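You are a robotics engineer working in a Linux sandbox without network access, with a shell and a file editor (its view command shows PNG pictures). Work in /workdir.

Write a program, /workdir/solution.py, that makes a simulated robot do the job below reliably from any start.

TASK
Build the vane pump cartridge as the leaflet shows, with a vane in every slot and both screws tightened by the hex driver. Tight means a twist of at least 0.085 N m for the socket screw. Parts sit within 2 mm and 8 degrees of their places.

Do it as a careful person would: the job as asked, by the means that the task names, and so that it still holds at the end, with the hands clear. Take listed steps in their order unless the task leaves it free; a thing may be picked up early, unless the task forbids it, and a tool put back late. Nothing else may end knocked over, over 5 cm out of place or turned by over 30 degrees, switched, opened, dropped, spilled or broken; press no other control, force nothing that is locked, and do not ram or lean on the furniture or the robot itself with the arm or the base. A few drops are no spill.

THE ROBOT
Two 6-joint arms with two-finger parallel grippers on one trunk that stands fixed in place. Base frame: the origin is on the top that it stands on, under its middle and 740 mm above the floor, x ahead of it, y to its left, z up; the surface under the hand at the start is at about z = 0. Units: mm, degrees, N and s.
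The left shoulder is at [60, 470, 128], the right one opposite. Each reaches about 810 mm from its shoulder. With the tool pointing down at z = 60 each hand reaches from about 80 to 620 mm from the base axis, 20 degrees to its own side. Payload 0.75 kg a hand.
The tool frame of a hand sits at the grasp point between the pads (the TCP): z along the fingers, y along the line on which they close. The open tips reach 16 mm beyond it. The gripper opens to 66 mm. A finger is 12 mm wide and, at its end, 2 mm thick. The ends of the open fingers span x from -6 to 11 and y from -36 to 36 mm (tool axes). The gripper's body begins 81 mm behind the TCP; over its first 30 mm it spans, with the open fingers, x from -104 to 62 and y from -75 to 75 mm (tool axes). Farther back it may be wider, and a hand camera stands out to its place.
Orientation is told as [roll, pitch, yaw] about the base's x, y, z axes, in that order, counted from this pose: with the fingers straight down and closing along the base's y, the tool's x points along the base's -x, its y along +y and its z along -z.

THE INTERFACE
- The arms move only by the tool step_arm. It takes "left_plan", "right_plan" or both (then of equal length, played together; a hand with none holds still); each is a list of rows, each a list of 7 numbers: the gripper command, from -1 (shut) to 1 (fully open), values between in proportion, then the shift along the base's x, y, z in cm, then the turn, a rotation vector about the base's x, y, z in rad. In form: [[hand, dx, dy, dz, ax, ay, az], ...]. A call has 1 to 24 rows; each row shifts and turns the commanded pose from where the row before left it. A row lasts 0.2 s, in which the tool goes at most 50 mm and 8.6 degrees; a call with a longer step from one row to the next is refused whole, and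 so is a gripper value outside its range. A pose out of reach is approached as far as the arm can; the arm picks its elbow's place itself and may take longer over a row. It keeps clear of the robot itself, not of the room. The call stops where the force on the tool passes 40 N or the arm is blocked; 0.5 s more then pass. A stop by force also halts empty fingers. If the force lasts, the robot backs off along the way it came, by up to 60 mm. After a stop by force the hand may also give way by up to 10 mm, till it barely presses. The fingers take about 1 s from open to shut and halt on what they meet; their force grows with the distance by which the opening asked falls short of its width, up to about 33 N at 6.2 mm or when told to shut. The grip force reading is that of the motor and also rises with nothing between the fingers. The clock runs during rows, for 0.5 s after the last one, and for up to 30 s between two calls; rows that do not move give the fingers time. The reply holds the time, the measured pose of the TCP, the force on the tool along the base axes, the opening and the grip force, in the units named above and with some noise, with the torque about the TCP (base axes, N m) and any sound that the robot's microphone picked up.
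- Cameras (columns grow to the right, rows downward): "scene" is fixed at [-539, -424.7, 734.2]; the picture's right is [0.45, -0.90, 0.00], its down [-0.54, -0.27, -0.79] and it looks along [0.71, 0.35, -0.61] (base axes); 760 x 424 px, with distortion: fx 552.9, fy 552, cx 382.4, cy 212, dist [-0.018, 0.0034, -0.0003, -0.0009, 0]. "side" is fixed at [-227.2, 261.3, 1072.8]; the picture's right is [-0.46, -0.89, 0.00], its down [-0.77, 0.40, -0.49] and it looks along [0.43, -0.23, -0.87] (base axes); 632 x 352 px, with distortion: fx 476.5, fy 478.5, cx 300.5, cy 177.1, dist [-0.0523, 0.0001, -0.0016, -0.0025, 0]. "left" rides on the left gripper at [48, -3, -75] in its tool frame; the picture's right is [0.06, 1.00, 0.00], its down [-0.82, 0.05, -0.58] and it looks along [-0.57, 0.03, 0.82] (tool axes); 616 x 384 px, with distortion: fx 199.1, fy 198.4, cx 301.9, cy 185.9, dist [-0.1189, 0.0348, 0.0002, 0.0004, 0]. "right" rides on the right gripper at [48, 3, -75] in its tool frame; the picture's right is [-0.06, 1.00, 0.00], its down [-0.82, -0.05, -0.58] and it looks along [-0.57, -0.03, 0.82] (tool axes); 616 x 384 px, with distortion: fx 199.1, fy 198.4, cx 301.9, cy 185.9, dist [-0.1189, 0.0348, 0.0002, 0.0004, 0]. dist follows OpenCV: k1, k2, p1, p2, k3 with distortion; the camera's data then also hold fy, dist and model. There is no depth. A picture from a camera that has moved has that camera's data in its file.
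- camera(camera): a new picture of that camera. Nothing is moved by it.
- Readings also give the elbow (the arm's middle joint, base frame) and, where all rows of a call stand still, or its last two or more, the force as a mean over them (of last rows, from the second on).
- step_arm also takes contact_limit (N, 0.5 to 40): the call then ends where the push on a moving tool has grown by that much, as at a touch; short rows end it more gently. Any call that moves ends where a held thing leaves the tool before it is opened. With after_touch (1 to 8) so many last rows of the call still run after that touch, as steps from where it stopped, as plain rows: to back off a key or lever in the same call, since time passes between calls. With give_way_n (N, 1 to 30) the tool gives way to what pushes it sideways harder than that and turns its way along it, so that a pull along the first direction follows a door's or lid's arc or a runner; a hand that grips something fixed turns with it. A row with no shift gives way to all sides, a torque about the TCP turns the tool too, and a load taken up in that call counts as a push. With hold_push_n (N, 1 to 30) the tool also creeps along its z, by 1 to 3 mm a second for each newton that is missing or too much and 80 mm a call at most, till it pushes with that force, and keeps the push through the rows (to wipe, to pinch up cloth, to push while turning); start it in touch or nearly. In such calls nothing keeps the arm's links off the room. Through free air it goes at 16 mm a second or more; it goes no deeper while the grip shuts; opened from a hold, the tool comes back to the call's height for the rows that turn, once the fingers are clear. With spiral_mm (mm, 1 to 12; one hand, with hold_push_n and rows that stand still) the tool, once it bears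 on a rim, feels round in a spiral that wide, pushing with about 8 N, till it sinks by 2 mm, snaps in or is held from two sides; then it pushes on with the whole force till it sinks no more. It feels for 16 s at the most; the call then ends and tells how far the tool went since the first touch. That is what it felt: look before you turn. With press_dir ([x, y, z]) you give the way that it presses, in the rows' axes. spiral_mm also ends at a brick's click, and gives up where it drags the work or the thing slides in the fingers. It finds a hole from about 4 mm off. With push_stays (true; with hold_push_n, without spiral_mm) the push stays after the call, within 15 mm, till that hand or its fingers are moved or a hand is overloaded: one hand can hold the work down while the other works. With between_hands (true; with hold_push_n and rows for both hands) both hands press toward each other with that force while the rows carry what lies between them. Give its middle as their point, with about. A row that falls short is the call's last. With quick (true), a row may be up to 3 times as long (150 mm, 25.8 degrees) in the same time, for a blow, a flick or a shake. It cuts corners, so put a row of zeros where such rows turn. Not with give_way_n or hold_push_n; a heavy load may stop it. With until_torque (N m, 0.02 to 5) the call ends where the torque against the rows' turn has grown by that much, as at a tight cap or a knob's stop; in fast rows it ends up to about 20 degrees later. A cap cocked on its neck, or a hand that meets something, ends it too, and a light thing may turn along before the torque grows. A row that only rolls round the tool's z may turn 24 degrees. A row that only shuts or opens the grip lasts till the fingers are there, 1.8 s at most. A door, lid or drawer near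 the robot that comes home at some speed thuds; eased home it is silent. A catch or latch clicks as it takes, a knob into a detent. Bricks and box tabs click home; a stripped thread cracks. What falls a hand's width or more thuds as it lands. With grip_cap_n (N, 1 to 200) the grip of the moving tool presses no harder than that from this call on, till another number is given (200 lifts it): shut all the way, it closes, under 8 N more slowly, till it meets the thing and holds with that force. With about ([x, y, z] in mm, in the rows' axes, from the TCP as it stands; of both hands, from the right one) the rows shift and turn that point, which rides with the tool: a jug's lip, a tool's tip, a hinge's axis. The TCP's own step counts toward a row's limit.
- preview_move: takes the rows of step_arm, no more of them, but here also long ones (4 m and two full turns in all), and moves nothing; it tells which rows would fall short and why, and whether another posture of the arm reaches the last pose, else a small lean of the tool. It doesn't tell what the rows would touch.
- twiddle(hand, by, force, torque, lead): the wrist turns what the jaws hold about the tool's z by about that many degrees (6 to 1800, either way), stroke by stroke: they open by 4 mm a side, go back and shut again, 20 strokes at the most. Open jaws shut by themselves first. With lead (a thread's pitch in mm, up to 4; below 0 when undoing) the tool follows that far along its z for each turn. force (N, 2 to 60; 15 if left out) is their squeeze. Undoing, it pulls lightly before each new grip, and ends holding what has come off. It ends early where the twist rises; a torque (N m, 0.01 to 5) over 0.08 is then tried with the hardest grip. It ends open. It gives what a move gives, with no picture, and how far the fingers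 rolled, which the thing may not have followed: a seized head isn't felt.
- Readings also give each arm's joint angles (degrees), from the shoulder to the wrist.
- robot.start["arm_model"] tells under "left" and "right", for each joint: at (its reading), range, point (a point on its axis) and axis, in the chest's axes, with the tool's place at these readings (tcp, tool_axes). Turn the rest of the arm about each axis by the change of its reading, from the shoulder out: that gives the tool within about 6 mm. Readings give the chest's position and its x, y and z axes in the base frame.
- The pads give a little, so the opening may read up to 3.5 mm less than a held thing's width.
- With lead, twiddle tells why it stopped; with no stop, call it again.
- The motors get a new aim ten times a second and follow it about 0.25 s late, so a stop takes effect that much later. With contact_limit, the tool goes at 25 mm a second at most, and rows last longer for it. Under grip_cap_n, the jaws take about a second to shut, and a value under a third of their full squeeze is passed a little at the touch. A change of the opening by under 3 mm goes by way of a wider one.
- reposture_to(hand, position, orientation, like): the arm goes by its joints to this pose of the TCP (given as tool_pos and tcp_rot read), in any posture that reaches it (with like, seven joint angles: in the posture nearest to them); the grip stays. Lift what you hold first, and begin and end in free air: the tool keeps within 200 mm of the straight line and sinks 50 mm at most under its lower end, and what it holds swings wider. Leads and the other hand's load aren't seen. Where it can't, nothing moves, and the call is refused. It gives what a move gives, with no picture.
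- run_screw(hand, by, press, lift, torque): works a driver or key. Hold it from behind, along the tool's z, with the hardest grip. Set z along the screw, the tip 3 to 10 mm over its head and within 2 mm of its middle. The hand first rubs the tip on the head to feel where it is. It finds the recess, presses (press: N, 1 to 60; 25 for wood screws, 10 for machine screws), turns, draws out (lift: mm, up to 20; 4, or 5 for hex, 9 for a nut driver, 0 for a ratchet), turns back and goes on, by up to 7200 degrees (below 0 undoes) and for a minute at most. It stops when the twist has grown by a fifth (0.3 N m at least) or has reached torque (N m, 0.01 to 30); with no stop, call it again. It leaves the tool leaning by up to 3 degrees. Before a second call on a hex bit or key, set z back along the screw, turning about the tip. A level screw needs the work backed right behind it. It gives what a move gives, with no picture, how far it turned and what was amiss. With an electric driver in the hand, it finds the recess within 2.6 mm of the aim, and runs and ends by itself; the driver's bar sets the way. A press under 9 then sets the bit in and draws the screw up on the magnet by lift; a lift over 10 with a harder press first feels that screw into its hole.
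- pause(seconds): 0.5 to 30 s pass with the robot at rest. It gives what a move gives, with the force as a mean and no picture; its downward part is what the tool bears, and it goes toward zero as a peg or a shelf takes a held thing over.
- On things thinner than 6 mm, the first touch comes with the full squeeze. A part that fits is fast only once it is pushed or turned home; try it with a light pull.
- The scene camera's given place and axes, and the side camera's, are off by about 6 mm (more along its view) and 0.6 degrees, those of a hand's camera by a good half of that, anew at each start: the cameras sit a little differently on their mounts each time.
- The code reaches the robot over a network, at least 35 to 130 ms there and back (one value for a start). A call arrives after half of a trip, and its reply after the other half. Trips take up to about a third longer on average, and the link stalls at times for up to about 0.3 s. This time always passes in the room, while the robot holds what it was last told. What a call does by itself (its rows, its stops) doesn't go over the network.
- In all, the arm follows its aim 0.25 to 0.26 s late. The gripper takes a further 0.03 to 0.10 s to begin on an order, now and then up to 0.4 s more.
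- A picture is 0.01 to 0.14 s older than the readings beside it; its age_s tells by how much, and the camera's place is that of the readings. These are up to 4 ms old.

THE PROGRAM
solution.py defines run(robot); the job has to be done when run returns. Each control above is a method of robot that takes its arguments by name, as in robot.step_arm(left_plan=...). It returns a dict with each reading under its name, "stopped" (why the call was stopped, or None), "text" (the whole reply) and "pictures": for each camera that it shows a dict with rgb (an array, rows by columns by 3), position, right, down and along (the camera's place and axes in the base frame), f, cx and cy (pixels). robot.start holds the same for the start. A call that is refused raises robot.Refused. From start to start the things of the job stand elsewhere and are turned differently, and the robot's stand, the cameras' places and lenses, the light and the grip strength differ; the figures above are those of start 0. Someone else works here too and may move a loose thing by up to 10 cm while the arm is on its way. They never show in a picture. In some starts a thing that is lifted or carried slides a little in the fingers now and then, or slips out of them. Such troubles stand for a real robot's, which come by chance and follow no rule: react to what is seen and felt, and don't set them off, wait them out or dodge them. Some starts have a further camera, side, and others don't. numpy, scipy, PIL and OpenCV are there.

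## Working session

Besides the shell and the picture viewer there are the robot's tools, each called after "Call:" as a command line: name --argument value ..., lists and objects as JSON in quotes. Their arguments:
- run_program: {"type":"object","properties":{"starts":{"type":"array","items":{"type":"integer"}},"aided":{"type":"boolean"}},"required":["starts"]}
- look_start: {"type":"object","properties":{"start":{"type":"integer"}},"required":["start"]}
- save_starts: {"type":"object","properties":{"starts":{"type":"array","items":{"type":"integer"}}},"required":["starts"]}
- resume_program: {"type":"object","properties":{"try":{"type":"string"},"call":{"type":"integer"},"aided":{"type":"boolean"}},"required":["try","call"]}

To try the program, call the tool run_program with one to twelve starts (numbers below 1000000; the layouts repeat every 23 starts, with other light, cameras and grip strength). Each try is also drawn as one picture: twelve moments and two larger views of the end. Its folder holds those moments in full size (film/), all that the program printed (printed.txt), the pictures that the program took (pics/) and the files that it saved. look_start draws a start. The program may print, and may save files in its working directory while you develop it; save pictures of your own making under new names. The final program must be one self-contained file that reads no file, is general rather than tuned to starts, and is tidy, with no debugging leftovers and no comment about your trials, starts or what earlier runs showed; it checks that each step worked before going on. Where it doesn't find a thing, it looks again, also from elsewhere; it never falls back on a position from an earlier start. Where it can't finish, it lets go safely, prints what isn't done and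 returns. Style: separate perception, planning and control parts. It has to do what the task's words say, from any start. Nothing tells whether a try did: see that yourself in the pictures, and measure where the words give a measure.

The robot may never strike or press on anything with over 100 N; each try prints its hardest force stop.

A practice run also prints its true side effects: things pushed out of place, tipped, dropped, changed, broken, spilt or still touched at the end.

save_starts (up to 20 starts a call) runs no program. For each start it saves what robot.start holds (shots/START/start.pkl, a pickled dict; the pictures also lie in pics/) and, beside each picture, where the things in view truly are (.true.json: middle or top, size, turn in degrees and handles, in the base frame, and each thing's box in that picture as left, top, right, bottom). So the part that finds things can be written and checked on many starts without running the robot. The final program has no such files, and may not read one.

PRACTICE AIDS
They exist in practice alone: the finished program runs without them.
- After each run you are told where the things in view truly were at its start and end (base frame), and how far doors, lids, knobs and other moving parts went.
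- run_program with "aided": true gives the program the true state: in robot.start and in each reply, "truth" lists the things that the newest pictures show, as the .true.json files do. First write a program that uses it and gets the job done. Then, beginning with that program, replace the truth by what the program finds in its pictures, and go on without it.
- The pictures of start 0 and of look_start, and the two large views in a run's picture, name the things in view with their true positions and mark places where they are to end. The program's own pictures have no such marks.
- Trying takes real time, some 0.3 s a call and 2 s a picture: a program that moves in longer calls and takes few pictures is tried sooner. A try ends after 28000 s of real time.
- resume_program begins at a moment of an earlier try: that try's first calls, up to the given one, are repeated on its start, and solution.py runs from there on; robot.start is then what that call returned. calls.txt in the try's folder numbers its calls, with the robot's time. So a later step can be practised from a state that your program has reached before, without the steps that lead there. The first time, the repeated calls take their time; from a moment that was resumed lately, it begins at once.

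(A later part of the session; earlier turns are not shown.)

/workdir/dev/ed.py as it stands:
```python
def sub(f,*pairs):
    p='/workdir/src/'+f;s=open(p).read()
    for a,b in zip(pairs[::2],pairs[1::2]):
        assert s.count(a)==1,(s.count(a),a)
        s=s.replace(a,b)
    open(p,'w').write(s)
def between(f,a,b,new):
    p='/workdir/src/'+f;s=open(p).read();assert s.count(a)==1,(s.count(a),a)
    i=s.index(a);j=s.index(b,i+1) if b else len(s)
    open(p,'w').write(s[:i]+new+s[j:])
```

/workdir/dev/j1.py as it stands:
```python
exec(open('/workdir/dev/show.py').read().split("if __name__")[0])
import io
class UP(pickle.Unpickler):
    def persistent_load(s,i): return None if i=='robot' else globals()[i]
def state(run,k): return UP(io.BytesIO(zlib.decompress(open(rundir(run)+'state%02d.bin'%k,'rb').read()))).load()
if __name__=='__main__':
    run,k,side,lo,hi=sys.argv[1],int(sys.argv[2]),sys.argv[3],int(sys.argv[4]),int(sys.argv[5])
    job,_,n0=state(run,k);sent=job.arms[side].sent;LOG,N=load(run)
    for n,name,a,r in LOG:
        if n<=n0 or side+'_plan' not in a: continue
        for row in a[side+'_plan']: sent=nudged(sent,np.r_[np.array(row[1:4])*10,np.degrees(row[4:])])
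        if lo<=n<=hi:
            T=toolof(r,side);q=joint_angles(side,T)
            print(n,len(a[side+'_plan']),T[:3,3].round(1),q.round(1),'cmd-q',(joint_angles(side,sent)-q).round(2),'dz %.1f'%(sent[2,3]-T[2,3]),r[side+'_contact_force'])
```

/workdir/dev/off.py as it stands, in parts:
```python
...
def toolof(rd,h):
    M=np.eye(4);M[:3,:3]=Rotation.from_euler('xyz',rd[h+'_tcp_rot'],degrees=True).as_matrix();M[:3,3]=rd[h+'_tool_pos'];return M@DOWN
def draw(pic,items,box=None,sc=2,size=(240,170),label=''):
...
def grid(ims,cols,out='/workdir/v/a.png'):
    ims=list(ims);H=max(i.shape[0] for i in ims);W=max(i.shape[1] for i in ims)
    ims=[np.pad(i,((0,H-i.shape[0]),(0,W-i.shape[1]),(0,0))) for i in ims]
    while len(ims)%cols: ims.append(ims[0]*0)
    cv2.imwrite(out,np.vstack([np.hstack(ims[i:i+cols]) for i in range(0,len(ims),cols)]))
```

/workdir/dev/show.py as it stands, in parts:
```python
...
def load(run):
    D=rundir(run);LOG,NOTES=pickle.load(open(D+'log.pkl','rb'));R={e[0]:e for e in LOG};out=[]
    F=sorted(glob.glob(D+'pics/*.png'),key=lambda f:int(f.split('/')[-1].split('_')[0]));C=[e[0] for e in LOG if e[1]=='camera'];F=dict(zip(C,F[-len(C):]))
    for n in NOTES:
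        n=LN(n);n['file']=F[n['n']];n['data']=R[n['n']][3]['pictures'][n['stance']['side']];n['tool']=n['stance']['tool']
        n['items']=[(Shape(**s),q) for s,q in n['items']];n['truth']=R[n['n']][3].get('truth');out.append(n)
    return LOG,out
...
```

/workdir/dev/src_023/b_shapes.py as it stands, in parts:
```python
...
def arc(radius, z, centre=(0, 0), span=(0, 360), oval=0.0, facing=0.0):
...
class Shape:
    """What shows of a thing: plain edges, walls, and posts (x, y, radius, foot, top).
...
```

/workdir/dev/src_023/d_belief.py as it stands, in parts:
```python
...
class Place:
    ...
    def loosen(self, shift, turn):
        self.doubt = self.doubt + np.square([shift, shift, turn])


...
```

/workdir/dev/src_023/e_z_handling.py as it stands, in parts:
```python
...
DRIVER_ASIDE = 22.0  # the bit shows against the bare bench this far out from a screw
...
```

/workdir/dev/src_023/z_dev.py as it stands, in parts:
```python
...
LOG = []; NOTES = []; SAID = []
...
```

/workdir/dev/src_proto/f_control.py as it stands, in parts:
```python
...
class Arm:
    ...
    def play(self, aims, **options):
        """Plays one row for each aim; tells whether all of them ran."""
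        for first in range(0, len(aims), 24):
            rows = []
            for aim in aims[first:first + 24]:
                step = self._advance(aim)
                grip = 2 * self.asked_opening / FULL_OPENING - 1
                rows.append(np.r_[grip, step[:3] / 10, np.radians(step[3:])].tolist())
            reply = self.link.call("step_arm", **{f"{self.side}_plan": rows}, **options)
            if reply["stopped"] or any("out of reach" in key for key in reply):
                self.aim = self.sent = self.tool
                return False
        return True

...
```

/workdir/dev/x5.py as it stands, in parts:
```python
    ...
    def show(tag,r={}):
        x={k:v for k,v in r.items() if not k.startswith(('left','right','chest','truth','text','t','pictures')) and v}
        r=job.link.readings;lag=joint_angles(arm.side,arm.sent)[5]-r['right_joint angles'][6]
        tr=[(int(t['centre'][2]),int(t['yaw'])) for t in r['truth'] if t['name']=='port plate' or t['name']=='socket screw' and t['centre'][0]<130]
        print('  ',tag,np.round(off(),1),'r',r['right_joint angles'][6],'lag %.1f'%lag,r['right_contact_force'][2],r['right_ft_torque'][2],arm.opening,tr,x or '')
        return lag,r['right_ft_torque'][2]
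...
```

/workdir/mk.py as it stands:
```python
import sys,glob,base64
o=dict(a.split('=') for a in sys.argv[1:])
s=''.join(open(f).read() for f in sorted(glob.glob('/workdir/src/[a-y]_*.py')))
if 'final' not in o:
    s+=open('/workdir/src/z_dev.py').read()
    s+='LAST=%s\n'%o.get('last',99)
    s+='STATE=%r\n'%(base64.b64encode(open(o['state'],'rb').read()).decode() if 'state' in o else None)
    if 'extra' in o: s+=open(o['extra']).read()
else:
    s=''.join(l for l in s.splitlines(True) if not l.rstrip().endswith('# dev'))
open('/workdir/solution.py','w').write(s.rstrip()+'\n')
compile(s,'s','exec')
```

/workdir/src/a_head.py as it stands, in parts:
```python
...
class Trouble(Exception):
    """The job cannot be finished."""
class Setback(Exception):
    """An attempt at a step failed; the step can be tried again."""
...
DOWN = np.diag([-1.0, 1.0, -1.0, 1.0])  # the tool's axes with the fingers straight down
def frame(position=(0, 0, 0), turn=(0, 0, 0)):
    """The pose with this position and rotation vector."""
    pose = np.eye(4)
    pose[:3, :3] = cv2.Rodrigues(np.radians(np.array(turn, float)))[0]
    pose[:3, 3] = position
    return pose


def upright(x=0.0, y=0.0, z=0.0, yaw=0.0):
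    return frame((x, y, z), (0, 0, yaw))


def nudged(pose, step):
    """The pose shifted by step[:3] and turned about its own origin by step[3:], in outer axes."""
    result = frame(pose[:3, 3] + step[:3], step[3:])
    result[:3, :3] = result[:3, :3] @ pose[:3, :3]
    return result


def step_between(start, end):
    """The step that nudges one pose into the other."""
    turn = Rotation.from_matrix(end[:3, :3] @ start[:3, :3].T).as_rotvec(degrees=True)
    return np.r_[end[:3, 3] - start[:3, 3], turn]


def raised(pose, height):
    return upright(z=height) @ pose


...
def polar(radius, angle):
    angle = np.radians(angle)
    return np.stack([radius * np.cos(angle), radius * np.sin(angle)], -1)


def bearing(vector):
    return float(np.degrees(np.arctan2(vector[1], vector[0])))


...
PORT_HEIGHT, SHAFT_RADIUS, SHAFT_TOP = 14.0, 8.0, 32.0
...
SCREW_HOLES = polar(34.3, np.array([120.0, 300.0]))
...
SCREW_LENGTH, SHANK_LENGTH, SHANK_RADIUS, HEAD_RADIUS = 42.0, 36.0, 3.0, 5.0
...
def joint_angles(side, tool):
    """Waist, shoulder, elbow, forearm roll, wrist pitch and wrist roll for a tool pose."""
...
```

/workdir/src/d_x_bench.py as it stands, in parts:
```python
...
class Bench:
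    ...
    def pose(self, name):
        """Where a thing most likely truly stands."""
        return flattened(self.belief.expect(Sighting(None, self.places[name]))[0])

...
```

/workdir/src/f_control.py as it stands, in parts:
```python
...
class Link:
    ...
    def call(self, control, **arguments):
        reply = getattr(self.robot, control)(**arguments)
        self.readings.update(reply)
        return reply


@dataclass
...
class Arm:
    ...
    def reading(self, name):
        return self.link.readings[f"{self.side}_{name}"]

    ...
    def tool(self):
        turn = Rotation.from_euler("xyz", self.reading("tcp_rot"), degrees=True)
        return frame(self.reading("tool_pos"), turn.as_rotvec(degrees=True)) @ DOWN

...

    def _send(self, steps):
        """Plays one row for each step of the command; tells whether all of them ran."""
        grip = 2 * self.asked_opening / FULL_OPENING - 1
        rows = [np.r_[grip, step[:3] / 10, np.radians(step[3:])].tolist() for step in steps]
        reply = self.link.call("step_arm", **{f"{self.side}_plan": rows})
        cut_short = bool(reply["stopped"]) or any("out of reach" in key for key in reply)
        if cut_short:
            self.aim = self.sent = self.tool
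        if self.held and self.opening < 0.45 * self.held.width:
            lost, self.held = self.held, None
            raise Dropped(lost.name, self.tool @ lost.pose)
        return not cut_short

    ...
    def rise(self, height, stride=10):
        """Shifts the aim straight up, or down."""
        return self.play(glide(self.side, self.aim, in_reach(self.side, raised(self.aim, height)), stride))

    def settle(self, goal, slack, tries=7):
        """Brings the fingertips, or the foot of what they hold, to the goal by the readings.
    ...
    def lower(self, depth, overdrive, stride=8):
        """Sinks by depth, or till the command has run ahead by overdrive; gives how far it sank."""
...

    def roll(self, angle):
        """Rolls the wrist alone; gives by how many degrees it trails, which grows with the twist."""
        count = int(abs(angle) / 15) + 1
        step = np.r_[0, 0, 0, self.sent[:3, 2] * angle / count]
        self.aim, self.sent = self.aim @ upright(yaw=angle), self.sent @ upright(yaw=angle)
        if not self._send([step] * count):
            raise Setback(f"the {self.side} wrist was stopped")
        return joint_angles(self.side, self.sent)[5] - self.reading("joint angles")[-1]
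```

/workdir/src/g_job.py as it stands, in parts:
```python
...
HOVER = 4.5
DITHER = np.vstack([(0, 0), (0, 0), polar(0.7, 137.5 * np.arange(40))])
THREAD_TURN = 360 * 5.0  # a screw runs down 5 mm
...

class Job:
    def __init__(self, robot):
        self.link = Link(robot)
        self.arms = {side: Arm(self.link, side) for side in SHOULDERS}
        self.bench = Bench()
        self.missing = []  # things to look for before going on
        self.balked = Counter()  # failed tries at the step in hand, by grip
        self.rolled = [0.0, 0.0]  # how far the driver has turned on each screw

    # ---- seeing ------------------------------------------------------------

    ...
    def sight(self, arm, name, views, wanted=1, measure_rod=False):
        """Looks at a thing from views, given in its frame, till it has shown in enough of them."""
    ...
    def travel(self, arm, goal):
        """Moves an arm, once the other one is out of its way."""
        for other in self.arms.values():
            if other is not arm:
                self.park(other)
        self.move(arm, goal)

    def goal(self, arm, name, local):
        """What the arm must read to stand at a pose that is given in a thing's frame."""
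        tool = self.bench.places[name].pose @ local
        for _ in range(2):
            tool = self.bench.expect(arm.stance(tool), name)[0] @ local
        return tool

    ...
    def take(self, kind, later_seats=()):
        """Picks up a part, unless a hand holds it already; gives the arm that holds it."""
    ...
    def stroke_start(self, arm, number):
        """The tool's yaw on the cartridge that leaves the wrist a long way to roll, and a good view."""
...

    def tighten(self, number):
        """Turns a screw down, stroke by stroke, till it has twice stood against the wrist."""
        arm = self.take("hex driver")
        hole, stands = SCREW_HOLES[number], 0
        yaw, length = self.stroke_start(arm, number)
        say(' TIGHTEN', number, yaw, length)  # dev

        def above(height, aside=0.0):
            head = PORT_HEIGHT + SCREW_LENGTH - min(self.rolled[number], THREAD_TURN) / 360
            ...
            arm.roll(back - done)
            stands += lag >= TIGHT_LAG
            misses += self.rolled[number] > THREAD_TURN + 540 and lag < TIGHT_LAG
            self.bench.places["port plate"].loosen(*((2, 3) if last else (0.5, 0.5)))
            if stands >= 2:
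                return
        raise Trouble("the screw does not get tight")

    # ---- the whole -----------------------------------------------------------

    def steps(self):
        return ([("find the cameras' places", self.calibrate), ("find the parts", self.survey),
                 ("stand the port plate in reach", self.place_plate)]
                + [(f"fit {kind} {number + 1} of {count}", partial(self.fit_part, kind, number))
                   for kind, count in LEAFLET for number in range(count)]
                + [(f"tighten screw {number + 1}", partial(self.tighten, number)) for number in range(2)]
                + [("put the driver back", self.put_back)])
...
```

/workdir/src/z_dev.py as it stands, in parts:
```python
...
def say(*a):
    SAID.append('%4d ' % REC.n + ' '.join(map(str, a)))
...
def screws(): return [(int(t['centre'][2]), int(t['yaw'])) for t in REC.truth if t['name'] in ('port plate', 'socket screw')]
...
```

```bash
cd /workdir && cat > dev/j4.py <<'E'
exec(open('/workdir/dev/j1.py').read().split("\nif __name__")[0])
side='right';LOG=[e for e in load('023s4')[0] if e[0]<=391]+load('025s4')[0];st=pickle.load(open('/workdir/shots/4/start.pkl','rb'))
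T0=toolof(st,side);lev=upright(*T0[:3,3],bearing(T0[:,1])-90)@DOWN
def rec(f):
    sent=lev;D=[]
    for n,name,a,r in LOG:
        if side+'_plan' not in a: continue
        for row in a[side+'_plan']: row=f(np.array(row));sent=nudged(sent,np.r_[row[1:4]*10,np.degrees(row[4:])])
        T=toolof(r,side);D.append(np.r_[n,joint_angles(side,sent)-joint_angles(side,T),joint_angles(side,T)])
    return np.array(D)
for name,f in [('none',lambda r:r)]+[(d,lambda r,d=d:r.round(d)) for d in (3,4,5)]:
    D=rec(f);print(name,D[:,1:7].std(0))
D=rec(lambda r:r)
for lo in range(0,1280,60):
    m=(D[:,0]>=lo)&(D[:,0]<lo+60)
    if m.sum()<8: continue
    q6=np.radians(D[m,12]);A=np.c_[np.cos(q6),np.sin(q6)];x=np.linalg.solve(A.T@A+.3*np.eye(2),A.T@D[m,4])
    print(lo,m.sum(),'cone',x,'mean',D[m,1:7].mean(0))
E
python3 dev/j4.py
```

```text
none [0.28 0.74 0.9  0.27 0.62 0.36]
3 [0.42 0.96 1.26 0.66 1.18 3.23]
4 [0.3  0.76 1.09 0.44 0.81 0.37]
5 [0.28 0.74 0.89 0.26 0.61 0.36]
0 14 cone [0.12 0.13] mean [-0.07 -0.06  0.17  0.08 -0.84 -0.14]
60 32 cone [0.13 0.08] mean [ 0.12 -0.29  0.07  0.07 -0.6   0.13]
120 26 cone [0.1  0.21] mean [ 0.46 -0.18  0.41 -0.01 -0.86  0.52]
180 54 cone [0.21 0.16] mean [ 0.48 -0.31  0.37  0.02 -0.6   0.62]
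240 53 cone [0.09 0.07] mean [ 0.65 -0.56  0.73  0.1  -0.89  0.75]
300 52 cone [0.08 0.1 ] mean [ 0.8  -0.55  0.87  0.08 -1.01  0.89]
360 29 cone [0.12 0.17] mean [ 0.46 -1.13  0.99  0.2  -0.72  0.54]
420 47 cone [0.23 0.18] mean [ 0.65 -1.21  1.14  0.15 -0.7   0.59]
480 57 cone [0.17 0.37] mean [ 0.89 -1.77  1.1  -0.13 -0.78  0.96]
540 57 cone [0.12 0.33] mean [ 0.79 -1.55  1.01 -0.07 -0.79  0.77]
600 54 cone [0.2  0.29] mean [ 0.97 -1.64  0.9  -0.25 -0.71  0.82]
660 56 cone [0.25 0.27] mean [ 0.74 -1.51  0.92 -0.11 -0.62  0.78]
720 56 cone [0.16 0.42] mean [ 0.55 -1.78  0.95  0.15 -0.6   0.4 ]
780 55 cone [0.   0.54] mean [ 0.69 -1.56  0.47  0.07 -0.3   0.6 ]
840 56 cone [-0.06  0.52] mean [ 0.78 -1.42  0.35  0.15 -0.36  0.58]
900 54 cone [-0.1   0.54] mean [ 0.93 -1.25 -0.12  0.09  0.04  0.76]
960 54 cone [-0.21  0.44] mean [ 0.84 -1.43 -0.34 -0.01  0.1   0.89]
1020 55 cone [-0.17  0.47] mean [ 0.83 -1.26 -0.72  0.08  0.31  0.85]
1080 55 cone [-0.12  0.52] mean [ 0.78 -1.05 -0.97  0.06  0.39  0.81]
1140 54 cone [-0.06  0.48] mean [ 0.68 -0.87 -1.26  0.1   0.51  0.59]
1200 54 cone [0.04 0.43] mean [ 0.68 -0.97 -1.16  0.18  0.36  0.56]
1260 12 cone [0.06 0.26] mean [ 0.7  -0.65 -1.35  0.18  0.35  0.48]
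```

```bash
cd /workdir && cat > dev/x8.py <<'E'
def EXTRA(job):
    arm=job.arms['right']
    def st(tag): say(tag,arm.tool[:3,3],np.array(arm.reading('joint angles')),arm.reading('contact_force'),job.link.readings['t'])
    def resync():
        t=time.time()
        r=job.link.call('reposture_to',hand='right',position=arm.sent[:3,3].tolist(),orientation=Rotation.from_matrix((arm.sent@DOWN)[:3,:3]).as_euler('xyz',degrees=True).tolist(),like=arm.reading('joint angles'))
        st('resync %.1fs'%(time.time()-t));return r
    hole=SCREW_HOLES[1]
    def above(h,aside=0): return upright(*polar(norm(hole)+aside,bearing(hole)),56+h,30)@DOWN@frame(-arm.held.pose[:3,3])
    job.travel(arm,job.goal(arm,'port plate',above(30,22)))
    job.sight(arm,'port plate',[above(20,22)],measure_rod=True)
    for k in range(2):
        arm.settle(job.goal(arm,'port plate',above(20)),1);st('start')
        for a in (60,60,50,-170): arm.roll(a);st('roll')
        if k==0: say(resync()['text'][:300])
    for push in (6,10):
        job.sight(arm,'port plate',[above(20,22)],measure_rod=True)
        g=job.goal(arm,'port plate',above(7));say('model contact z',g[2,3]-7)
        arm.settle(g,0.6);hover=arm.aim;arm.lower(13,2.5,2.5);st('low')
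        for a in (60,60,45):
            step=np.radians(arm.sent[:3,2]*a/5);arm.aim,arm.sent=arm.aim@upright(yaw=a),arm.sent@upright(yaw=a)
            r=job.link.call('step_arm',right_plan=[[-1,0,0,0,*step]]*5,hold_push_n=push);st('push roll')
        arm.rise(30);st('up');resync();arm.roll(-165)
E
python3 mk.py state=runs/025_start4/state21.bin last=21 extra=dev/x8.py
```

```text
(no output)
```

Call:
resume_program --try "025_start4" --call 694 --aided true

```text
start 4: the program ran to its end; ended at 1121 s after 47 calls; force stops 0; side effects: wv driver is still touched; picture: runs/026_start4/film.png
truly, at the start (base frame, mm): port plate middle [116.0, 28.0, 16.0], turned -19.0 degrees; cam ring middle [270.0, 189.0, 10.0], turned -176.0 degrees; slotted rotor middle [120.0, 275.0, 10.0], turned -79.0 degrees; top plate middle [-5.0, 235.0, 12.0], turned -87.0 degrees; vane middle [5.0, -159.0, 14.0], turned 23.0 degrees; vane middle [18.0, -191.0, 14.0], turned 23.0 degrees; vane middle [31.0, -222.0, 14.0], turned 23.0 degrees; vane middle [44.0, -253.0, 14.0], turned 23.0 degrees; vane middle [57.0, -285.0, 14.0], turned 23.0 degrees; vane middle [43.0, -143.0, 14.0], turned 23.0 degrees; vane middle [57.0, -175.0, 14.0], turned 23.0 degrees; vane middle [70.0, -206.0, 14.0], turned 23.0 degrees; vane middle [83.0, -237.0, 14.0], turned 23.0 degrees; vane middle [96.0, -269.0, 14.0], turned 23.0 degrees; locating pin middle [187.0, -86.0, 24.0], turned -83.0 degrees; locating pin middle [192.0, -123.0, 24.0], turned -83.0 degrees
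truly, at the end (base frame, mm): port plate middle [121.0, 24.0, 16.0], turned 53.0 degrees; cam ring middle [121.0, 24.0, 24.0], turned 53.0 degrees; slotted rotor middle [121.0, 24.0, 24.0], turned -85.0 degrees; top plate middle [121.0, 24.0, 46.0], turned -127.0 degrees; vane middle [138.0, 32.0, 24.0], turned 26.0 degrees; vane middle [132.0, 41.0, 24.0], turned -122.0 degrees; locating pin middle [117.0, 58.0, 24.0], turned -5.0 degrees; locating pin middle [126.0, -10.0, 24.0], turned 133.0 degrees; socket screw middle [87.0, 28.0, 31.0], turned 143.0 degrees; socket screw middle [155.0, 20.0, 33.0], turned 75.0 degrees; hex driver middle [156.0, 22.0, 147.0], turned -24.0 degrees; screw block middle [197.0, -172.0, 17.0], turned -83.0 degrees; vane block middle [52.0, -222.0, 5.0], turned -68.0 degrees; leaflet middle [445.0, 155.0, 133.0], turned -88.0 degrees
done 694 1049.6
real 117 cpu 1
```

```bash
cd /workdir; cut -c1-330 runs/026_start4/said.txt | sed -E 's/ +/ /g'
```

```text
 694 == end t 1049.6
 698 settled 2 [ 0.45 0.16 -0.16 0.05 0.17 0.29]
 699 held driver 50 54 [ -5.35 1.17 100.52]
 699 look port plate 249 328 [ 0.53 3.53 -0.47 0.08 0.4 -2.2 ] [2.99 3.05 0.95 0.36 0.33 3.12]
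 702 settled 3 [ 0.27 -0.42 -0.21 -0.13 -0.07 0.02]
 702 start [156.2 17.9 171.4] [79.9 28.8 0. 59.5 -2.7 91.5 -7.1] [2.1, 15.0, 3.4] 1064.7
 703 roll [156.9 15.9 167.6] [79.9 28.8 0. 60.3 -2.9 91.2 52.8] [0.7, 9.0, -0.4] 1066.2
 704 roll [156.6 16.1 171.5] [ 79.9 28.7 0. 59.6 -2.8 91.9 112.7] [0.8, 4.7, -1.0] 1067.8
 705 roll [156.5 17. 171.9] [ 79.7 28.7 0. 59.6 -2.3 91.7 162.6] [0.8, 4.5, -1.8] 1069.2
 706 roll [158.2 16.8 167.9] [79.7 28.6 0. 60.5 -2.7 90.7 -6.6] [2.9, 18.1, 2.4] 1072.1
 707 resync 1.1s [152.4 15.6 166.2] [80.3 28.4 0. 61.2 -2.6 90.6 -6.6] [3.8, 20.8, 2.7] 1072.9
 707 t: 1072.9
left_tool_pos: [250.6, 438.9, 216.7]
left_tcp_rot: [0.4, 1.2, 0.1]
left_contact_force: [0.0, 1.1, 0.0]
left_ft_torque: [-0.01, 0.02, 0.0]
left_grip_width: 66.0
left_grip_force: 0.1
left_joint angles: [9.6, -30.8, 0.0, 120.8, -0.2, 91.3, 9.6]
left_elbow: [-41.1, 486.8, 416.0]
right_tool_pos
 709 settled 2 [ 0.81 0.22 1.11 0.07 -0.08 -0.18]
 709 start [155.7 17.6 170.1] [80. 28.9 0. 59.7 -2.7 91.5 -7.2] [3.0, 18.5, 3.5] 1076.2
 710 roll [156.7 17.7 169.2] [79.8 28.8 0. 59.9 -2.6 91.1 52.4] [1.2, 5.4, -2.7] 1077.8
 711 roll [157.2 16.7 168.5] [ 79.8 28.8 0. 60.2 -2.8 91.1 112.6] [1.5, 6.9, -3.0] 1079.3
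 712 roll [157. 16.7 168.9] [ 79.8 28.7 0. 60.2 -2.7 91.2 162.7] [1.6, 3.7, -3.3] 1080.7
 713 roll [156.8 16.2 169.3] [79.8 28.7 0. 60.2 -2.7 91.3 -7. ] [-1.0, -1.2, -5.2] 1083.6
 714 settled 1 [-0.12 -1.96 0.37 -0.04 0.04 -0.3 ]
 715 held driver 43 54 [ -4.73 1.25 100.65]
 715 look port plate 226 322 [ 0.1 0.08 0.23 -0.05 0.19 0.12] [0.75 0.76 0.46 0.28 0.28 0.76]
 715 model contact z 151.42949198271077
 718 settled 3 [-0.06 0.03 1.33 0.05 0.09 -0.06]
 721 lowered 13 4.0 7.5 [0.5, 8.8, 13.4]
 721 low [157.1 19.3 153.1] [79.9 28.9 0. 62.9 -2.7 87.8 -7.3] [0.5, 8.8, 13.4] 1092.7
 722 push roll [154.8 20.4 150.7] [80. 28.9 0. 63.4 -2.4 87. 52.1] [0.2, 7.8, 13.6] 1094.2
 723 push roll [154.2 21.8 150.5] [ 80. 28.6 0. 63.9 -2.2 86.1 112.4] [0.0, 6.0, 12.7] 1095.8
 724 push roll [155.2 21.9 150.2] [ 80. 28.5 0. 64. -2.3 85.8 157.4] [1.5, 11.0, 15.7] 1097.3
 725 up [157.1 19.4 169.6] [ 79.8 29.6 0. 58.6 -2.5 92. 157.5] [-3.1, -16.1, -5.8] 1098.7
 726 resync 0.8s [157.4 19.6 177.1] [ 79.8 29.7 0. 57. -2.5 93.5 157.5] [-2.4, -16.2, -5.3] 1099.5
 728 settled 1 [-0.81 0.19 0.55 -0.14 0.21 -0.11]
 729 held driver 49 54 [ 2.22 0.35 102.49]
 729 look port plate 243 324 [-0.38 -0.12 0.04 -0.02 0.04 -0.03] [0.74 0.74 0.39 0.26 0.26 0.75]
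 729 model contact z 153.36450268562115
 732 settled 3 [ 0.37 0.46 1.46 0.28 -0.12 -0.05]
 735 lowered 13 3.3 7.5 [2.3, 14.6, 8.9]
 735 low [156.3 25.1 155.6] [80. 30.5 0. 59.7 -2.6 89.6 -7.1] [2.3, 14.6, 8.9] 1111.4
 736 push roll [160.3 24.7 154.3] [79.6 29.9 0. 61.1 -2.8 88. 52.5] [1.7, 3.8, 11.2] 1112.9
 737 push roll [161.2 22.7 151.4] [ 79.5 29.7 0. 61.9 -2.8 87.6 112.6] [-1.0, -6.5, 7.0] 1114.5
 738 push roll [157.8 25.7 151. ] [ 79.8 29.3 0. 62.7 -2.5 86.1 158. ] [-0.2, -6.0, 7.8] 1116.0
 739 up [157.1 25.3 164.8] [ 79.9 30.8 0. 57.4 -2.6 91.8 158.1] [-3.3, -16.3, -5.3] 1117.4
 740 resync 1.1s [156.9 25. 179.1] [ 79.9 31.1 0. 54.2 -2.6 94.8 158. ] [-3.3, -16.6, -5.5] 1118.2
```

```bash
cd /workdir && cat > dev/d1.py <<'E'
exec(open('/workdir/dev/show.py').read().split("if __name__")[0])
ims=[]
for a in sys.argv[1:]:
    run,ns=a.split(':');LOG,N=load(run)
    for q in N:
        if str(q['n']) in ns.split(','):
            S=Shape([arc(2.6,0),arc(8.7,134)]);ims.append(draw(q['pic'],[(S,q['tool']@q['held']['pose'])],(275,85,335,145),3.5,label='%d %s'%(q['n'],q['held']['pose'][:3,3].round(1))))
grid(ims,6)
E
python3 dev/d1.py 025s4:601,852,880,882,883,884,902,929,931,932,947,1034,1036,1037 026s4:699,729
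```

```text
(no output)
```

View /workdir/v/a.png

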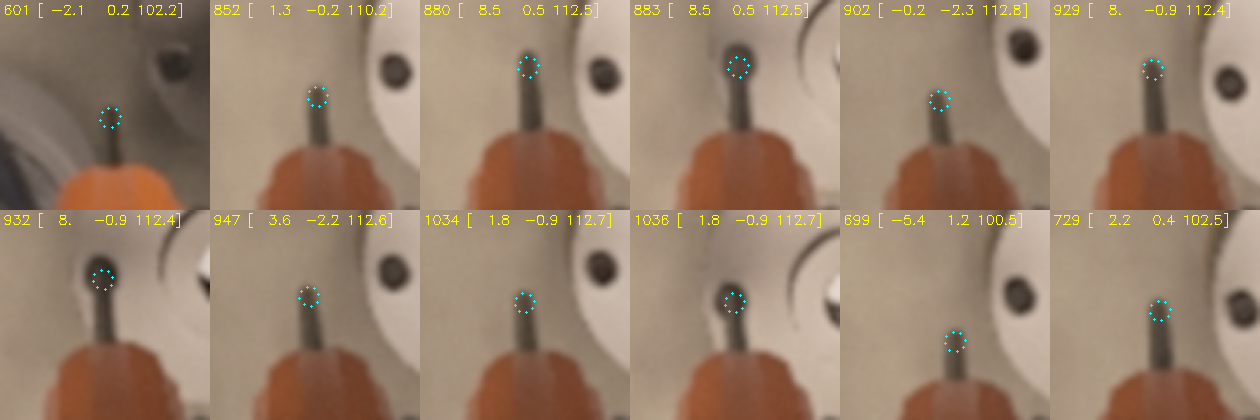

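```bash
cd /workdir && cat > /tmp/e3.py <<'E'
exec(open('/workdir/dev/ed.py').read())
sub('f_control.py','def _send(self, steps):','def _send(self, steps, **options):','**{f"{self.side}_plan": rows})','**{f"{self.side}_plan": rows}, **options)',
'''        reply = getattr(self.robot, control)(**arguments)
''','''        try:
            reply = getattr(self.robot, control)(**arguments)
        except self.robot.Refused as refusal:
            raise Setback(f"{control} was refused: {refusal}") from refusal
''')
between('f_control.py','    def roll(self',None,'''    def renew_command(self):
        """Gives the command afresh as a whole pose, since the sum of many rows drifts."""
        orientation = Rotation.from_matrix((self.sent @ DOWN)[:3, :3]).as_euler("xyz", degrees=True)
        self.link.call("reposture_to", hand=self.side, position=self.sent[:3, 3].tolist(),
                       orientation=orientation.tolist(), like=list(self.reading("joint angles")))

    def push(self, force, rows=5):
        """Creeps along the tool's z into touch and presses. The command must be renewed afterward."""
        self._send([np.zeros(6)] * rows, hold_push_n=force)

    def roll(self, angle, **options):
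        """Rolls the wrist alone; gives by how many degrees it trails, which grows with the twist."""
        count = int(abs(angle) / 15) + 1
        step = np.r_[0, 0, 0, self.sent[:3, 2] * angle / count]
        self.aim, self.sent = self.aim @ upright(yaw=angle), self.sent @ upright(yaw=angle)
        if not self._send([step] * count, **options):
            raise Setback(f"the {self.side} wrist was stopped")
        return joint_angles(self.side, self.sent)[5] - self.reading("joint angles")[-1]

    def draw_back(self, height):
        """Rises after a push, by the readings, and renews the command there."""
        goal = self.tool[2, 3] + height
        for _ in range(4):
            if self.tool[2, 3] < goal - 4:
                self.rise(goal - self.tool[2, 3] + 4, 8)
        surplus = self.aim[2, 3] - self.tool[2, 3]
        self.aim, self.sent = raised(self.aim, -surplus), raised(self.sent, -surplus)
        self.renew_command()


''')
between('g_job.py','    def tighten(self','    # ---- the whole','''    def stroke(self, arm, number, length):
        """Presses the bit into the screw and turns it; tells whether the screw stood against that."""
        arm.push(DRIVER_PUSH)
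        zs = [arm.tool[:3, 3]]; lags = []  # dev
        done, lag = 0, 0.0
        while done < length and lag < TIGHT_LAG:
            near_seat = self.rolled[number] > THREAD_TURN - 120
            angle = min(length - done, 6 if lag > TIGHT_LAG / 2 else 14 if near_seat else 74)
            lag = arm.roll(angle, hold_push_n=DRIVER_PUSH) - self.free_lag
            lags.append((lag, arm.reading('ft_torque')[2])); zs.append(arm.tool[:3, 3])  # dev
            done += angle
            self.rolled[number] += angle
        say('  STROKE', self.rolled[number], arm.held.pose[:3, 3].round(1), 'dz', (np.array(zs)[1:, 2] - zs[0][2]).round(1)[[0, len(zs) // 2 - 1, -1]], 'lag', np.array(lags)[-4:].T.round(2).tolist(), screws())  # dev
        arm.roll(-2 - 5 * max(lag, 0))
        return lag >= TIGHT_LAG

    def tighten(self, number):
        """Turns a screw down, stroke by stroke, till it has twice stood against the wrist."""
        arm = self.take("hex driver")
        hole = SCREW_HOLES[number]
        yaw, length = self.stroke_start(arm, number)

        def bit_at(height, aside=0.0):
            return upright(*polar(norm(hole) + aside, bearing(hole)), height, yaw) @ DOWN @ frame(-arm.held.pose[:3, 3])

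        floor, stands, misses = PORT_HEIGHT + SCREW_LENGTH - BIT_DEPTH, 0, 0
        self.travel(arm, self.goal(arm, "port plate", bit_at(floor + 30, DRIVER_ASIDE)))
        arm.renew_command()
        self.free_lag = np.mean([arm.roll(14) for _ in range(4)])
        arm.roll(-56)
        say(' TIGHTEN', number, yaw, length, 'free %.2f' % self.free_lag)  # dev
        for _ in range(MOST_STROKES):
            arm.visit += 1
            self.sight(arm, "port plate", [bit_at(floor + 22, DRIVER_ASIDE)], measure_rod=True)
            if misses or self.rolled[number] + length > THREAD_TURN:
                self.sight(arm, "port plate", [bit_at(floor + 12)])
            goal = upright(*DITHER[misses]) @ self.goal(arm, "port plate", bit_at(floor + 8))
            arm.settle(goal, 0.5)
            start_roll = joint_angles(arm.side, arm.sent)[5]
            stood = self.stroke(arm, number, length)
            reached = floor + 8 + arm.tool[2, 3] - goal[2, 3]
            say('   reached %.1f' % reached, step_between(goal, arm.tool)[:2], 'misses', misses)  # dev
            misses += reached > floor + 1.8
            floor = min(floor, max(reached, floor - 1.5))
            stands += stood
            arm.draw_back(20)
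            arm.roll(start_roll - joint_angles(arm.side, arm.sent)[5])
            self.bench.places["port plate"].loosen(*((2, 3) if stood else (0.5, 0.5)))
            if stands >= 2:
                return
        raise Trouble("the screw does not get tight")

''')
between('g_job.py','DITHER =','\n\nclass Job','''MOST_STROKES = 36
DITHER = [polar(min(1.4, 0.5 * np.sqrt(max(0, k - 1))), 137.5 * k) for k in range(MOST_STROKES)]
DRIVER_PUSH = 5.0  # N
BIT_DEPTH = 1.5  # how far under a screw's top the bit's tip reads when it is pressed home
THREAD_TURN = 360 * 5.0  # a screw runs down 5 mm
TIGHT_LAG = 1.1  # the wrist trails by this much more than in free air under about 0.18 N m
''')
sub('g_job.py','''on each screw
''','''on each screw
        self.free_lag = 0.0  # by how much the driver's wrist trails in free air
''')
E
python3 /tmp/e3.py; grep -h "step 17" runs/023_start{7,9,10,11}/said.txt; cat > dev/multi.py <<'E'
# several saved states in one build, told apart by the robot's time
E
python3 - <<'E'
exec(open('/workdir/dev/ed.py').read())
E
python3 mk.py
```

```text
 366 == step 17 fit top plate 1 of 1 t 575.6
 361 == step 17 fit top plate 1 of 1 t 563.1
 345 == step 17 fit top plate 1 of 1 t 564.7
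 385 == step 17 fit top plate 1 of 1 t 625.0
```

Call:
run_program --starts '[0,2,3,4,14,16,20,21]' --aided true

```text
start 0: the program ran to its end; ended at 1527 s after 1006 calls; force stops 1, the hardest at 40 N; side effects: none; picture: runs/027_start0/film.png
truly, at the start (base frame, mm): port plate middle [130.0, 37.0, 16.0], turned -100.0 degrees; cam ring middle [246.0, -66.0, 10.0], turned -98.0 degrees; slotted rotor middle [79.0, 187.0, 10.0], turned -2.0 degrees; top plate middle [181.0, 172.0, 12.0], turned -164.0 degrees; vane middle [86.0, -96.0, 14.0], turned -35.0 degrees; vane middle [67.0, -124.0, 14.0], turned -35.0 degrees; vane middle [47.0, -151.0, 14.0], turned -35.0 degrees; vane middle [27.0, -179.0, 14.0], turned -35.0 degrees; vane middle [8.0, -207.0, 14.0], turned -35.0 degrees; vane middle [120.0, -120.0, 14.0], turned -35.0 degrees; vane middle [101.0, -148.0, 14.0], turned -35.0 degrees; vane middle [81.0, -176.0, 14.0], turned -35.0 degrees; vane middle [62.0, -203.0, 14.0], turned -35.0 degrees; vane middle [42.0, -231.0, 14.0], turned -35.0 degrees; locating pin middle [213.0, -179.0, 24.0], turned -87.0 degrees; locating pin middle [215.0, -217.0, 24.0], turned -87.0 degrees
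truly, at the end (base frame, mm): port plate middle [129.0, 28.0, 16.0], turned -128.0 degrees; cam ring middle [129.0, 28.0, 24.0], turned 52.0 degrees; slotted rotor middle [129.0, 28.0, 24.0], turned -19.0 degrees; top plate middle [129.0, 28.0, 46.0], turned -129.0 degrees; locating pin middle [125.0, 62.0, 24.0], turned 29.0 degrees; locating pin middle [133.0, -6.0, 24.0], turned 91.0 degrees; socket screw middle [95.0, 33.0, 29.0], turned 157.0 degrees; socket screw middle [162.0, 23.0, 29.0], turned -27.0 degrees; hex driver middle [221.0, -350.0, 71.0], turned 3.0 degrees; screw block middle [214.0, -267.0, 17.0], turned -87.0 degrees; lid middle [550.0, -500.0, 153.0], turned -85.0 degrees; penetrating oil can middle [550.0, -500.0, 81.0], turned -85.0 degrees; vane block middle [63.0, -176.0, 5.0], turned -125.0 degrees
done 1006 1527.3
real 2095 cpu 61

start 2: the program ran to its end; ended at 1706 s after 1166 calls; force stops 0; side effects: none; picture: runs/027_start2/film.png
truly, at the start (base frame, mm): port plate middle [257.0, 170.0, 16.0], turned 148.0 degrees; cam ring middle [252.0, 19.0, 10.0], turned -116.0 degrees; slotted rotor middle [25.0, 221.0, 10.0], turned -138.0 degrees; top plate middle [179.0, 336.0, 12.0], turned -100.0 degrees; vane middle [45.0, -189.0, 14.0], turned 9.0 degrees; vane middle [51.0, -223.0, 14.0], turned 9.0 degrees; vane middle [56.0, -257.0, 14.0], turned 9.0 degrees; vane middle [61.0, -290.0, 14.0], turned 9.0 degrees; vane middle [67.0, -324.0, 14.0], turned 9.0 degrees; vane middle [87.0, -183.0, 14.0], turned 9.0 degrees; vane middle [92.0, -216.0, 14.0], turned 9.0 degrees; vane middle [98.0, -250.0, 14.0], turned 9.0 degrees; vane middle [103.0, -284.0, 14.0], turned 9.0 degrees; vane middle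 [108.0, -317.0, 14.0], turned 9.0 degrees; locating pin middle [287.0, -132.0, 24.0], turned -119.0 degrees; locating pin middle [269.0, -166.0, 24.0], turned -119.0 degrees
truly, at the end (base frame, mm): port plate middle [143.0, 16.0, 16.0], turned -130.0 degrees; cam ring middle [143.0, 16.0, 24.0], turned -131.0 degrees; slotted rotor middle [143.0, 16.0, 24.0], turned -169.0 degrees; top plate middle [143.0, 15.0, 46.0], turned -131.0 degrees; vane middle [145.0, 34.0, 24.0], turned 83.0 degrees; vane middle [134.0, 32.0, 24.0], turned 119.0 degrees; vane middle [156.0, 29.0, 24.0], turned 46.0 degrees; vane middle [152.0, 0.0, 24.0], turned -61.0 degrees; vane middle [130.0, 2.0, 24.0], turned 47.0 degrees; vane middle [127.0, 24.0, 24.0], turned -25.0 degrees; vane middle [125.0, 12.0, 24.0], turned -169.0 degrees; vane middle [163.0, 19.0, 24.0], turned -169.0 degrees; vane middle [160.0, 8.0, 24.0], turned -24.0 degrees; vane middle [141.0, -2.0, 24.0], turned -97.0 degrees; locating pin middle [146.0, -19.0, 24.0], turned -34.0 degrees; locating pin middle [141.0, 49.0, 24.0], turned -130.0 degrees
done 1166 1706.1
real 2409 cpu 64

start 3: the program ran to its end; ended at 975 s after 632 calls; force stops 0; side effects: wv driver is still touched; picture: runs/027_start3/film.png
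truly, at the start (base frame, mm): port plate middle [153.0, 18.0, 16.0], turned -175.0 degrees; cam ring middle [210.0, -319.0, 10.0], turned -101.0 degrees; slotted rotor middle [126.0, -149.0, 10.0], turned 80.0 degrees; top plate middle [64.0, -310.0, 12.0], turned 56.0 degrees; vane middle [211.0, 203.0, 14.0], turned -168.0 degrees; vane middle [204.0, 236.0, 14.0], turned -168.0 degrees; vane middle [197.0, 269.0, 14.0], turned -168.0 degrees; vane middle [190.0, 303.0, 14.0], turned -168.0 degrees; vane middle [183.0, 336.0, 14.0], turned -168.0 degrees; vane middle [170.0, 194.0, 14.0], turned -168.0 degrees; vane middle [163.0, 227.0, 14.0], turned -168.0 degrees; vane middle [156.0, 261.0, 14.0], turned -168.0 degrees; vane middle [149.0, 294.0, 14.0], turned -168.0 degrees; vane middle [142.0, 327.0, 14.0], turned -168.0 degrees; locating pin middle [-22.0, 132.0, 24.0], turned 66.0 degrees; locating pin middle [-7.0, 166.0, 24.0], turned 66.0 degrees
truly, at the end (base frame, mm): port plate middle [154.0, 18.0, 16.0], turned -175.0 degrees; cam ring middle [153.0, 18.0, 24.0], turned -176.0 degrees; slotted rotor middle [153.0, 18.0, 24.0], turned 75.0 degrees; top plate middle [154.0, 18.0, 46.0], turned 4.0 degrees; vane middle [149.0, 0.0, 24.0], turned 74.0 degrees; vane middle [160.0, 0.0, 24.0], turned -69.0 degrees; vane middle [170.0, 7.0, 24.0], turned 147.0 degrees; vane middle [138.0, 28.0, 24.0], turned 148.0 degrees; vane middle [168.0, 30.0, 24.0], turned -140.0 degrees; vane middle [135.0, 17.0, 24.0], turned -176.0 degrees; vane middle [139.0, 6.0, 24.0], turned -140.0 degrees; vane middle [147.0, 35.0, 24.0], turned 113.0 degrees; vane middle [158.0, 35.0, 24.0], turned -103.0 degrees; vane middle [172.0, 19.0, 24.0], turned -176.0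 degrees; locating pin middle [176.0, 44.0, 24.0], turned 65.0 degrees; locating pin middle [131.0, -8.0, 24.0], turned -76.0 degrees
FAILED 20 tighten screw 1 624 Trouble('too many setbacks')
real 1202 cpu 55

start 4: the program ran to its end; ended at 1663 s after 1205 calls; force stops 0; side effects: none; picture: runs/027_start4/film.png
truly, at the start (base frame, mm): port plate middle [116.0, 28.0, 16.0], turned -19.0 degrees; cam ring middle [270.0, 189.0, 10.0], turned -176.0 degrees; slotted rotor middle [120.0, 275.0, 10.0], turned -79.0 degrees; top plate middle [-5.0, 235.0, 12.0], turned -87.0 degrees; vane middle [5.0, -159.0, 14.0], turned 23.0 degrees; vane middle [18.0, -191.0, 14.0], turned 23.0 degrees; vane middle [31.0, -222.0, 14.0], turned 23.0 degrees; vane middle [44.0, -253.0, 14.0], turned 23.0 degrees; vane middle [57.0, -285.0, 14.0], turned 23.0 degrees; vane middle [43.0, -143.0, 14.0], turned 23.0 degrees; vane middle [57.0, -175.0, 14.0], turned 23.0 degrees; vane middle [70.0, -206.0, 14.0], turned 23.0 degrees; vane middle [83.0, -237.0, 14.0], turned 23.0 degrees; vane middle [96.0, -269.0, 14.0], turned 23.0 degrees; locating pin middle [187.0, -86.0, 24.0], turned -83.0 degrees; locating pin middle [192.0, -123.0, 24.0], turned -83.0 degrees
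truly, at the end (base frame, mm): port plate middle [116.0, 28.0, 16.0], turned 52.0 degrees; cam ring middle [117.0, 28.0, 24.0], turned -128.0 degrees; slotted rotor middle [116.0, 28.0, 24.0], turned -96.0 degrees; top plate middle [116.0, 29.0, 46.0], turned -129.0 degrees; locating pin middle [112.0, 62.0, 24.0], turned -8.0 degrees; locating pin middle [120.0, -5.0, 24.0], turned 137.0 degrees; socket screw middle [83.0, 33.0, 29.0], turned 172.0 degrees; socket screw middle [150.0, 24.0, 29.0], turned 5.0 degrees; hex driver middle [207.0, -255.0, 71.0], turned -24.0 degrees; lid middle [550.0, -450.0, 153.0], turned -85.0 degrees; screw block middle [197.0, -170.0, 17.0], turned -83.0 degrees; penetrating oil can middle [550.0, -450.0, 81.0], turned -85.0 degrees; vane block middle [62.0, -210.0, 5.0], turned -65.0 degrees; leaflet middle [445.0, 155.0, 133.0], turned -88.0 degrees
done 1205 1662.9
real 2363 cpu 64

start 14: the program ran to its end; ended at 1270 s after 839 calls; force stops 50, the hardest at 40 N; side effects: wv ring is still touched; picture: runs/027_start14/film.png
truly, at the start (base frame, mm): port plate middle [161.0, 99.0, 16.0], turned 1.0 degrees; cam ring middle [104.0, 216.0, 10.0], turned 9.0 degrees; slotted rotor middle [-19.0, 158.0, 10.0], turned 110.0 degrees; top plate middle [287.0, 322.0, 12.0], turned -118.0 degrees; vane middle [84.0, -166.0, 14.0], turned -27.0 degrees; vane middle [69.0, -196.0, 14.0], turned -27.0 degrees; vane middle [54.0, -227.0, 14.0], turned -27.0 degrees; vane middle [39.0, -257.0, 14.0], turned -27.0 degrees; vane middle [23.0, -288.0, 14.0], turned -27.0 degrees; vane middle [122.0, -185.0, 14.0], turned -27.0 degrees; vane middle [107.0, -215.0, 14.0], turned -27.0 degrees; vane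 middle [91.0, -246.0, 14.0], turned -27.0 degrees; vane middle [76.0, -276.0, 14.0], turned -27.0 degrees; vane middle [61.0, -306.0, 14.0], turned -27.0 degrees; locating pin middle [207.0, 0.0, 24.0], turned -64.0 degrees; locating pin middle [223.0, -34.0, 24.0], turned -64.0 degrees
truly, at the end (base frame, mm): port plate middle [122.0, -39.0, 16.0], turned 51.0 degrees; cam ring middle [122.0, -39.0, 68.0], turned 45.0 degrees; slotted rotor middle [122.0, -39.0, 24.0], turned 90.0 degrees; top plate middle [287.0, 322.0, 12.0], turned -118.0 degrees; vane middle [84.0, -166.0, 14.0], turned -27.0 degrees; vane middle [69.0, -196.0, 14.0], turned -27.0 degrees; vane middle [54.0, -227.0, 14.0], turned -27.0 degrees; vane middle [122.0, -185.0, 14.0], turned -27.0 degrees; vane middle [107.0, -215.0, 14.0], turned -27.0 degrees; vane middle [91.0, -246.0, 14.0], turned -27.0 degrees; vane middle [76.0, -276.0, 14.0], turned -27.0 degrees; locating pin middle [126.0, -72.0, 24.0], turned 125.0 degrees; socket screw middle [240.0, -69.0, 25.0], turned -64.0 degrees; socket screw middle [257.0, -103.0, 25.0], turned -64.0 degrees; screw block middle [244.0, -77.0, 17.0], turned -64.0 degrees; hex driver middle [281.0, -153.0, 71.0], turned -64.0 degrees
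FAILED 6 fit cam ring 1 of 1 839 Trouble('too many setbacks')
real 1648 cpu 69

start 16: the program ran to its end; ended at 1402 s after 945 calls; force stops 0; side effects: none; picture: runs/027_start16/film.png
truly, at the start (base frame, mm): port plate middle [128.0, 36.0, 16.0], turned -112.0 degrees; cam ring middle [3.0, 134.0, 10.0], turned 113.0 degrees; slotted rotor middle [-89.0, 301.0, 10.0], turned -72.0 degrees; top plate middle [8.0, 315.0, 12.0], turned 177.0 degrees; vane middle [6.0, -99.0, 14.0], turned -3.0 degrees; vane middle [5.0, -133.0, 14.0], turned -3.0 degrees; vane middle [3.0, -167.0, 14.0], turned -3.0 degrees; vane middle [1.0, -201.0, 14.0], turned -3.0 degrees; vane middle [0.0, -235.0, 14.0], turned -3.0 degrees; vane middle [48.0, -101.0, 14.0], turned -3.0 degrees; vane middle [47.0, -135.0, 14.0], turned -3.0 degrees; vane middle [45.0, -169.0, 14.0], turned -3.0 degrees; vane middle [43.0, -203.0, 14.0], turned -3.0 degrees; vane middle [42.0, -237.0, 14.0], turned -3.0 degrees; locating pin middle [135.0, -103.0, 24.0], turned -57.0 degrees; locating pin middle [156.0, -134.0, 24.0], turned -57.0 degrees
truly, at the end (base frame, mm): port plate middle [131.0, 26.0, 16.0], turned -129.0 degrees; cam ring middle [131.0, 26.0, 24.0], turned 50.0 degrees; slotted rotor middle [131.0, 26.0, 24.0], turned -92.0 degrees; top plate middle [130.0, 26.0, 46.0], turned -130.0 degrees; locating pin middle [128.0, 60.0, 24.0], turned 27.0 degrees; locating pin middle [134.0, -8.0, 24.0], turned 133.0 degrees; socket screw middle [97.0, 31.0, 29.0], turned 169.0 degrees; socket screw middle [164.0, 20.0, 29.0], turned -11.0 degrees; hex driver middle [227.0, -244.0, 71.0], turned 34.0 degrees; lid middle [500.0, -400.0, 153.0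], turned -85.0 degrees; penetrating oil can middle [500.0, -400.0, 81.0], turned -85.0 degrees; leaflet middle [430.0, 185.0, 133.0], turned -106.0 degrees; screw block middle [181.0, -175.0, 17.0], turned -56.0 degrees; vane block middle [27.0, -194.0, 5.0], turned -94.0 degrees
done 945 1402.3
real 2025 cpu 62

start 20: the program ran to its end; ended at 1625 s after 1113 calls; force stops 0; side effects: none; picture: runs/027_start20/film.png
truly, at the start (base frame, mm): port plate middle [129.0, 44.0, 16.0], turned 119.0 degrees; cam ring middle [138.0, 247.0, 10.0], turned 177.0 degrees; slotted rotor middle [125.0, 343.0, 10.0], turned 119.0 degrees; top plate middle [249.0, 8.0, 12.0], turned 8.0 degrees; vane middle [10.0, -166.0, 14.0], turned -8.0 degrees; vane middle [5.0, -200.0, 14.0], turned -8.0 degrees; vane middle [1.0, -234.0, 14.0], turned -8.0 degrees; vane middle [-4.0, -267.0, 14.0], turned -8.0 degrees; vane middle [-8.0, -301.0, 14.0], turned -8.0 degrees; vane middle [51.0, -172.0, 14.0], turned -8.0 degrees; vane middle [47.0, -205.0, 14.0], turned -8.0 degrees; vane middle [42.0, -239.0, 14.0], turned -8.0 degrees; vane middle [38.0, -273.0, 14.0], turned -8.0 degrees; vane middle [33.0, -307.0, 14.0], turned -8.0 degrees; locating pin middle [200.0, -98.0, 24.0], turned -105.0 degrees; locating pin middle [191.0, -135.0, 24.0], turned -105.0 degrees
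truly, at the end (base frame, mm): port plate middle [128.0, 23.0, 16.0], turned 48.0 degrees; cam ring middle [129.0, 22.0, 24.0], turned -132.0 degrees; slotted rotor middle [128.0, 23.0, 24.0], turned 122.0 degrees; top plate middle [129.0, 22.0, 46.0], turned 48.0 degrees; vane middle [127.0, 4.0, 24.0], turned 86.0 degrees; vane middle [117.0, 9.0, 24.0], turned 50.0 degrees; vane middle [110.0, 18.0, 24.0], turned 14.0 degrees; vane middle [111.0, 30.0, 24.0], turned -22.0 degrees; vane middle [130.0, 41.0, 24.0], turned 86.0 degrees; vane middle [138.0, 7.0, 24.0], turned -58.0 degrees; vane middle [146.0, 15.0, 24.0], turned -22.0 degrees; vane middle [147.0, 28.0, 24.0], turned -166.0 degrees; vane middle [119.0, 38.0, 24.0], turned -58.0 degrees; vane middle [141.0, 37.0, 24.0], turned -130.0 degrees; locating pin middle [127.0, 57.0, 24.0], turned -33.0 degrees; locating pin middle [131.0, -11.0, 24.0], turned 127.0 degrees
done 1113 1624.9
real 2278 cpu 63

start 21: the program ran to its end; ended at 969 s after 605 calls; force stops 0; side effects: none; picture: runs/027_start21/film.png
truly, at the start (base frame, mm): port plate middle [130.0, -80.0, 16.0], turned -82.0 degrees; cam ring middle [118.0, 64.0, 10.0], turned -78.0 degrees; slotted rotor middle [69.0, 167.0, 10.0], turned -122.0 degrees; top plate middle [288.0, 297.0, 12.0], turned -21.0 degrees; vane middle [96.0, -313.0, 14.0], turned 25.0 degrees; locating pin middle [220.0, -194.0, 24.0], turned -67.0 degrees; locating pin middle [235.0, -229.0, 24.0], turned -67.0 degrees; socket screw middle [249.0, -264.0, 25.0], turned -67.0 degrees; socket screw middle [264.0, -299.0, 25.0], turned -67.0 degrees; hex driver middle [286.0, -351.0, 71.0], turned -67.0 degrees; screw block middle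 [253.0, -273.0, 17.0], turned -67.0 degrees; lid middle [550.0, -500.0, 153.0], turned -85.0 degrees; vane block middle [48.0, -261.0, 5.0], turned -65.0 degrees; penetrating oil can middle [550.0, -500.0, 81.0], turned -85.0 degrees; leaflet middle [454.0, -50.0, 133.0], turned -83.0 degrees; oil can middle [550.0, 820.0, 93.0], turned -95.0 degrees
truly, at the end (base frame, mm): port plate middle [123.0, -57.0, 16.0], turned -131.0 degrees; cam ring middle [123.0, -57.0, 24.0], turned 49.0 degrees; slotted rotor middle [124.0, -57.0, 24.0], turned -175.0 degrees; top plate middle [122.0, -60.0, 55.0], turned 124.0 degrees; socket screw middle [250.0, -265.0, 25.0], turned -67.0 degrees; socket screw middle [264.0, -300.0, 25.0], turned -67.0 degrees; hex driver middle [286.0, -352.0, 71.0], turned -67.0 degrees; screw block middle [253.0, -273.0, 17.0], turned -67.0 degrees; leaflet middle [454.0, -50.0, 133.0], turned -83.0 degrees; vane block middle [51.0, -259.0, 5.0], turned -70.0 degrees; lid middle [550.0, -500.0, 153.0], turned -85.0 degrees; penetrating oil can middle [550.0, -500.0, 81.0], turned -85.0 degrees
FAILED 17 fit top plate 1 of 1 605 Trouble('the top plate is nowhere to be seen')
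real 1064 cpu 60
```

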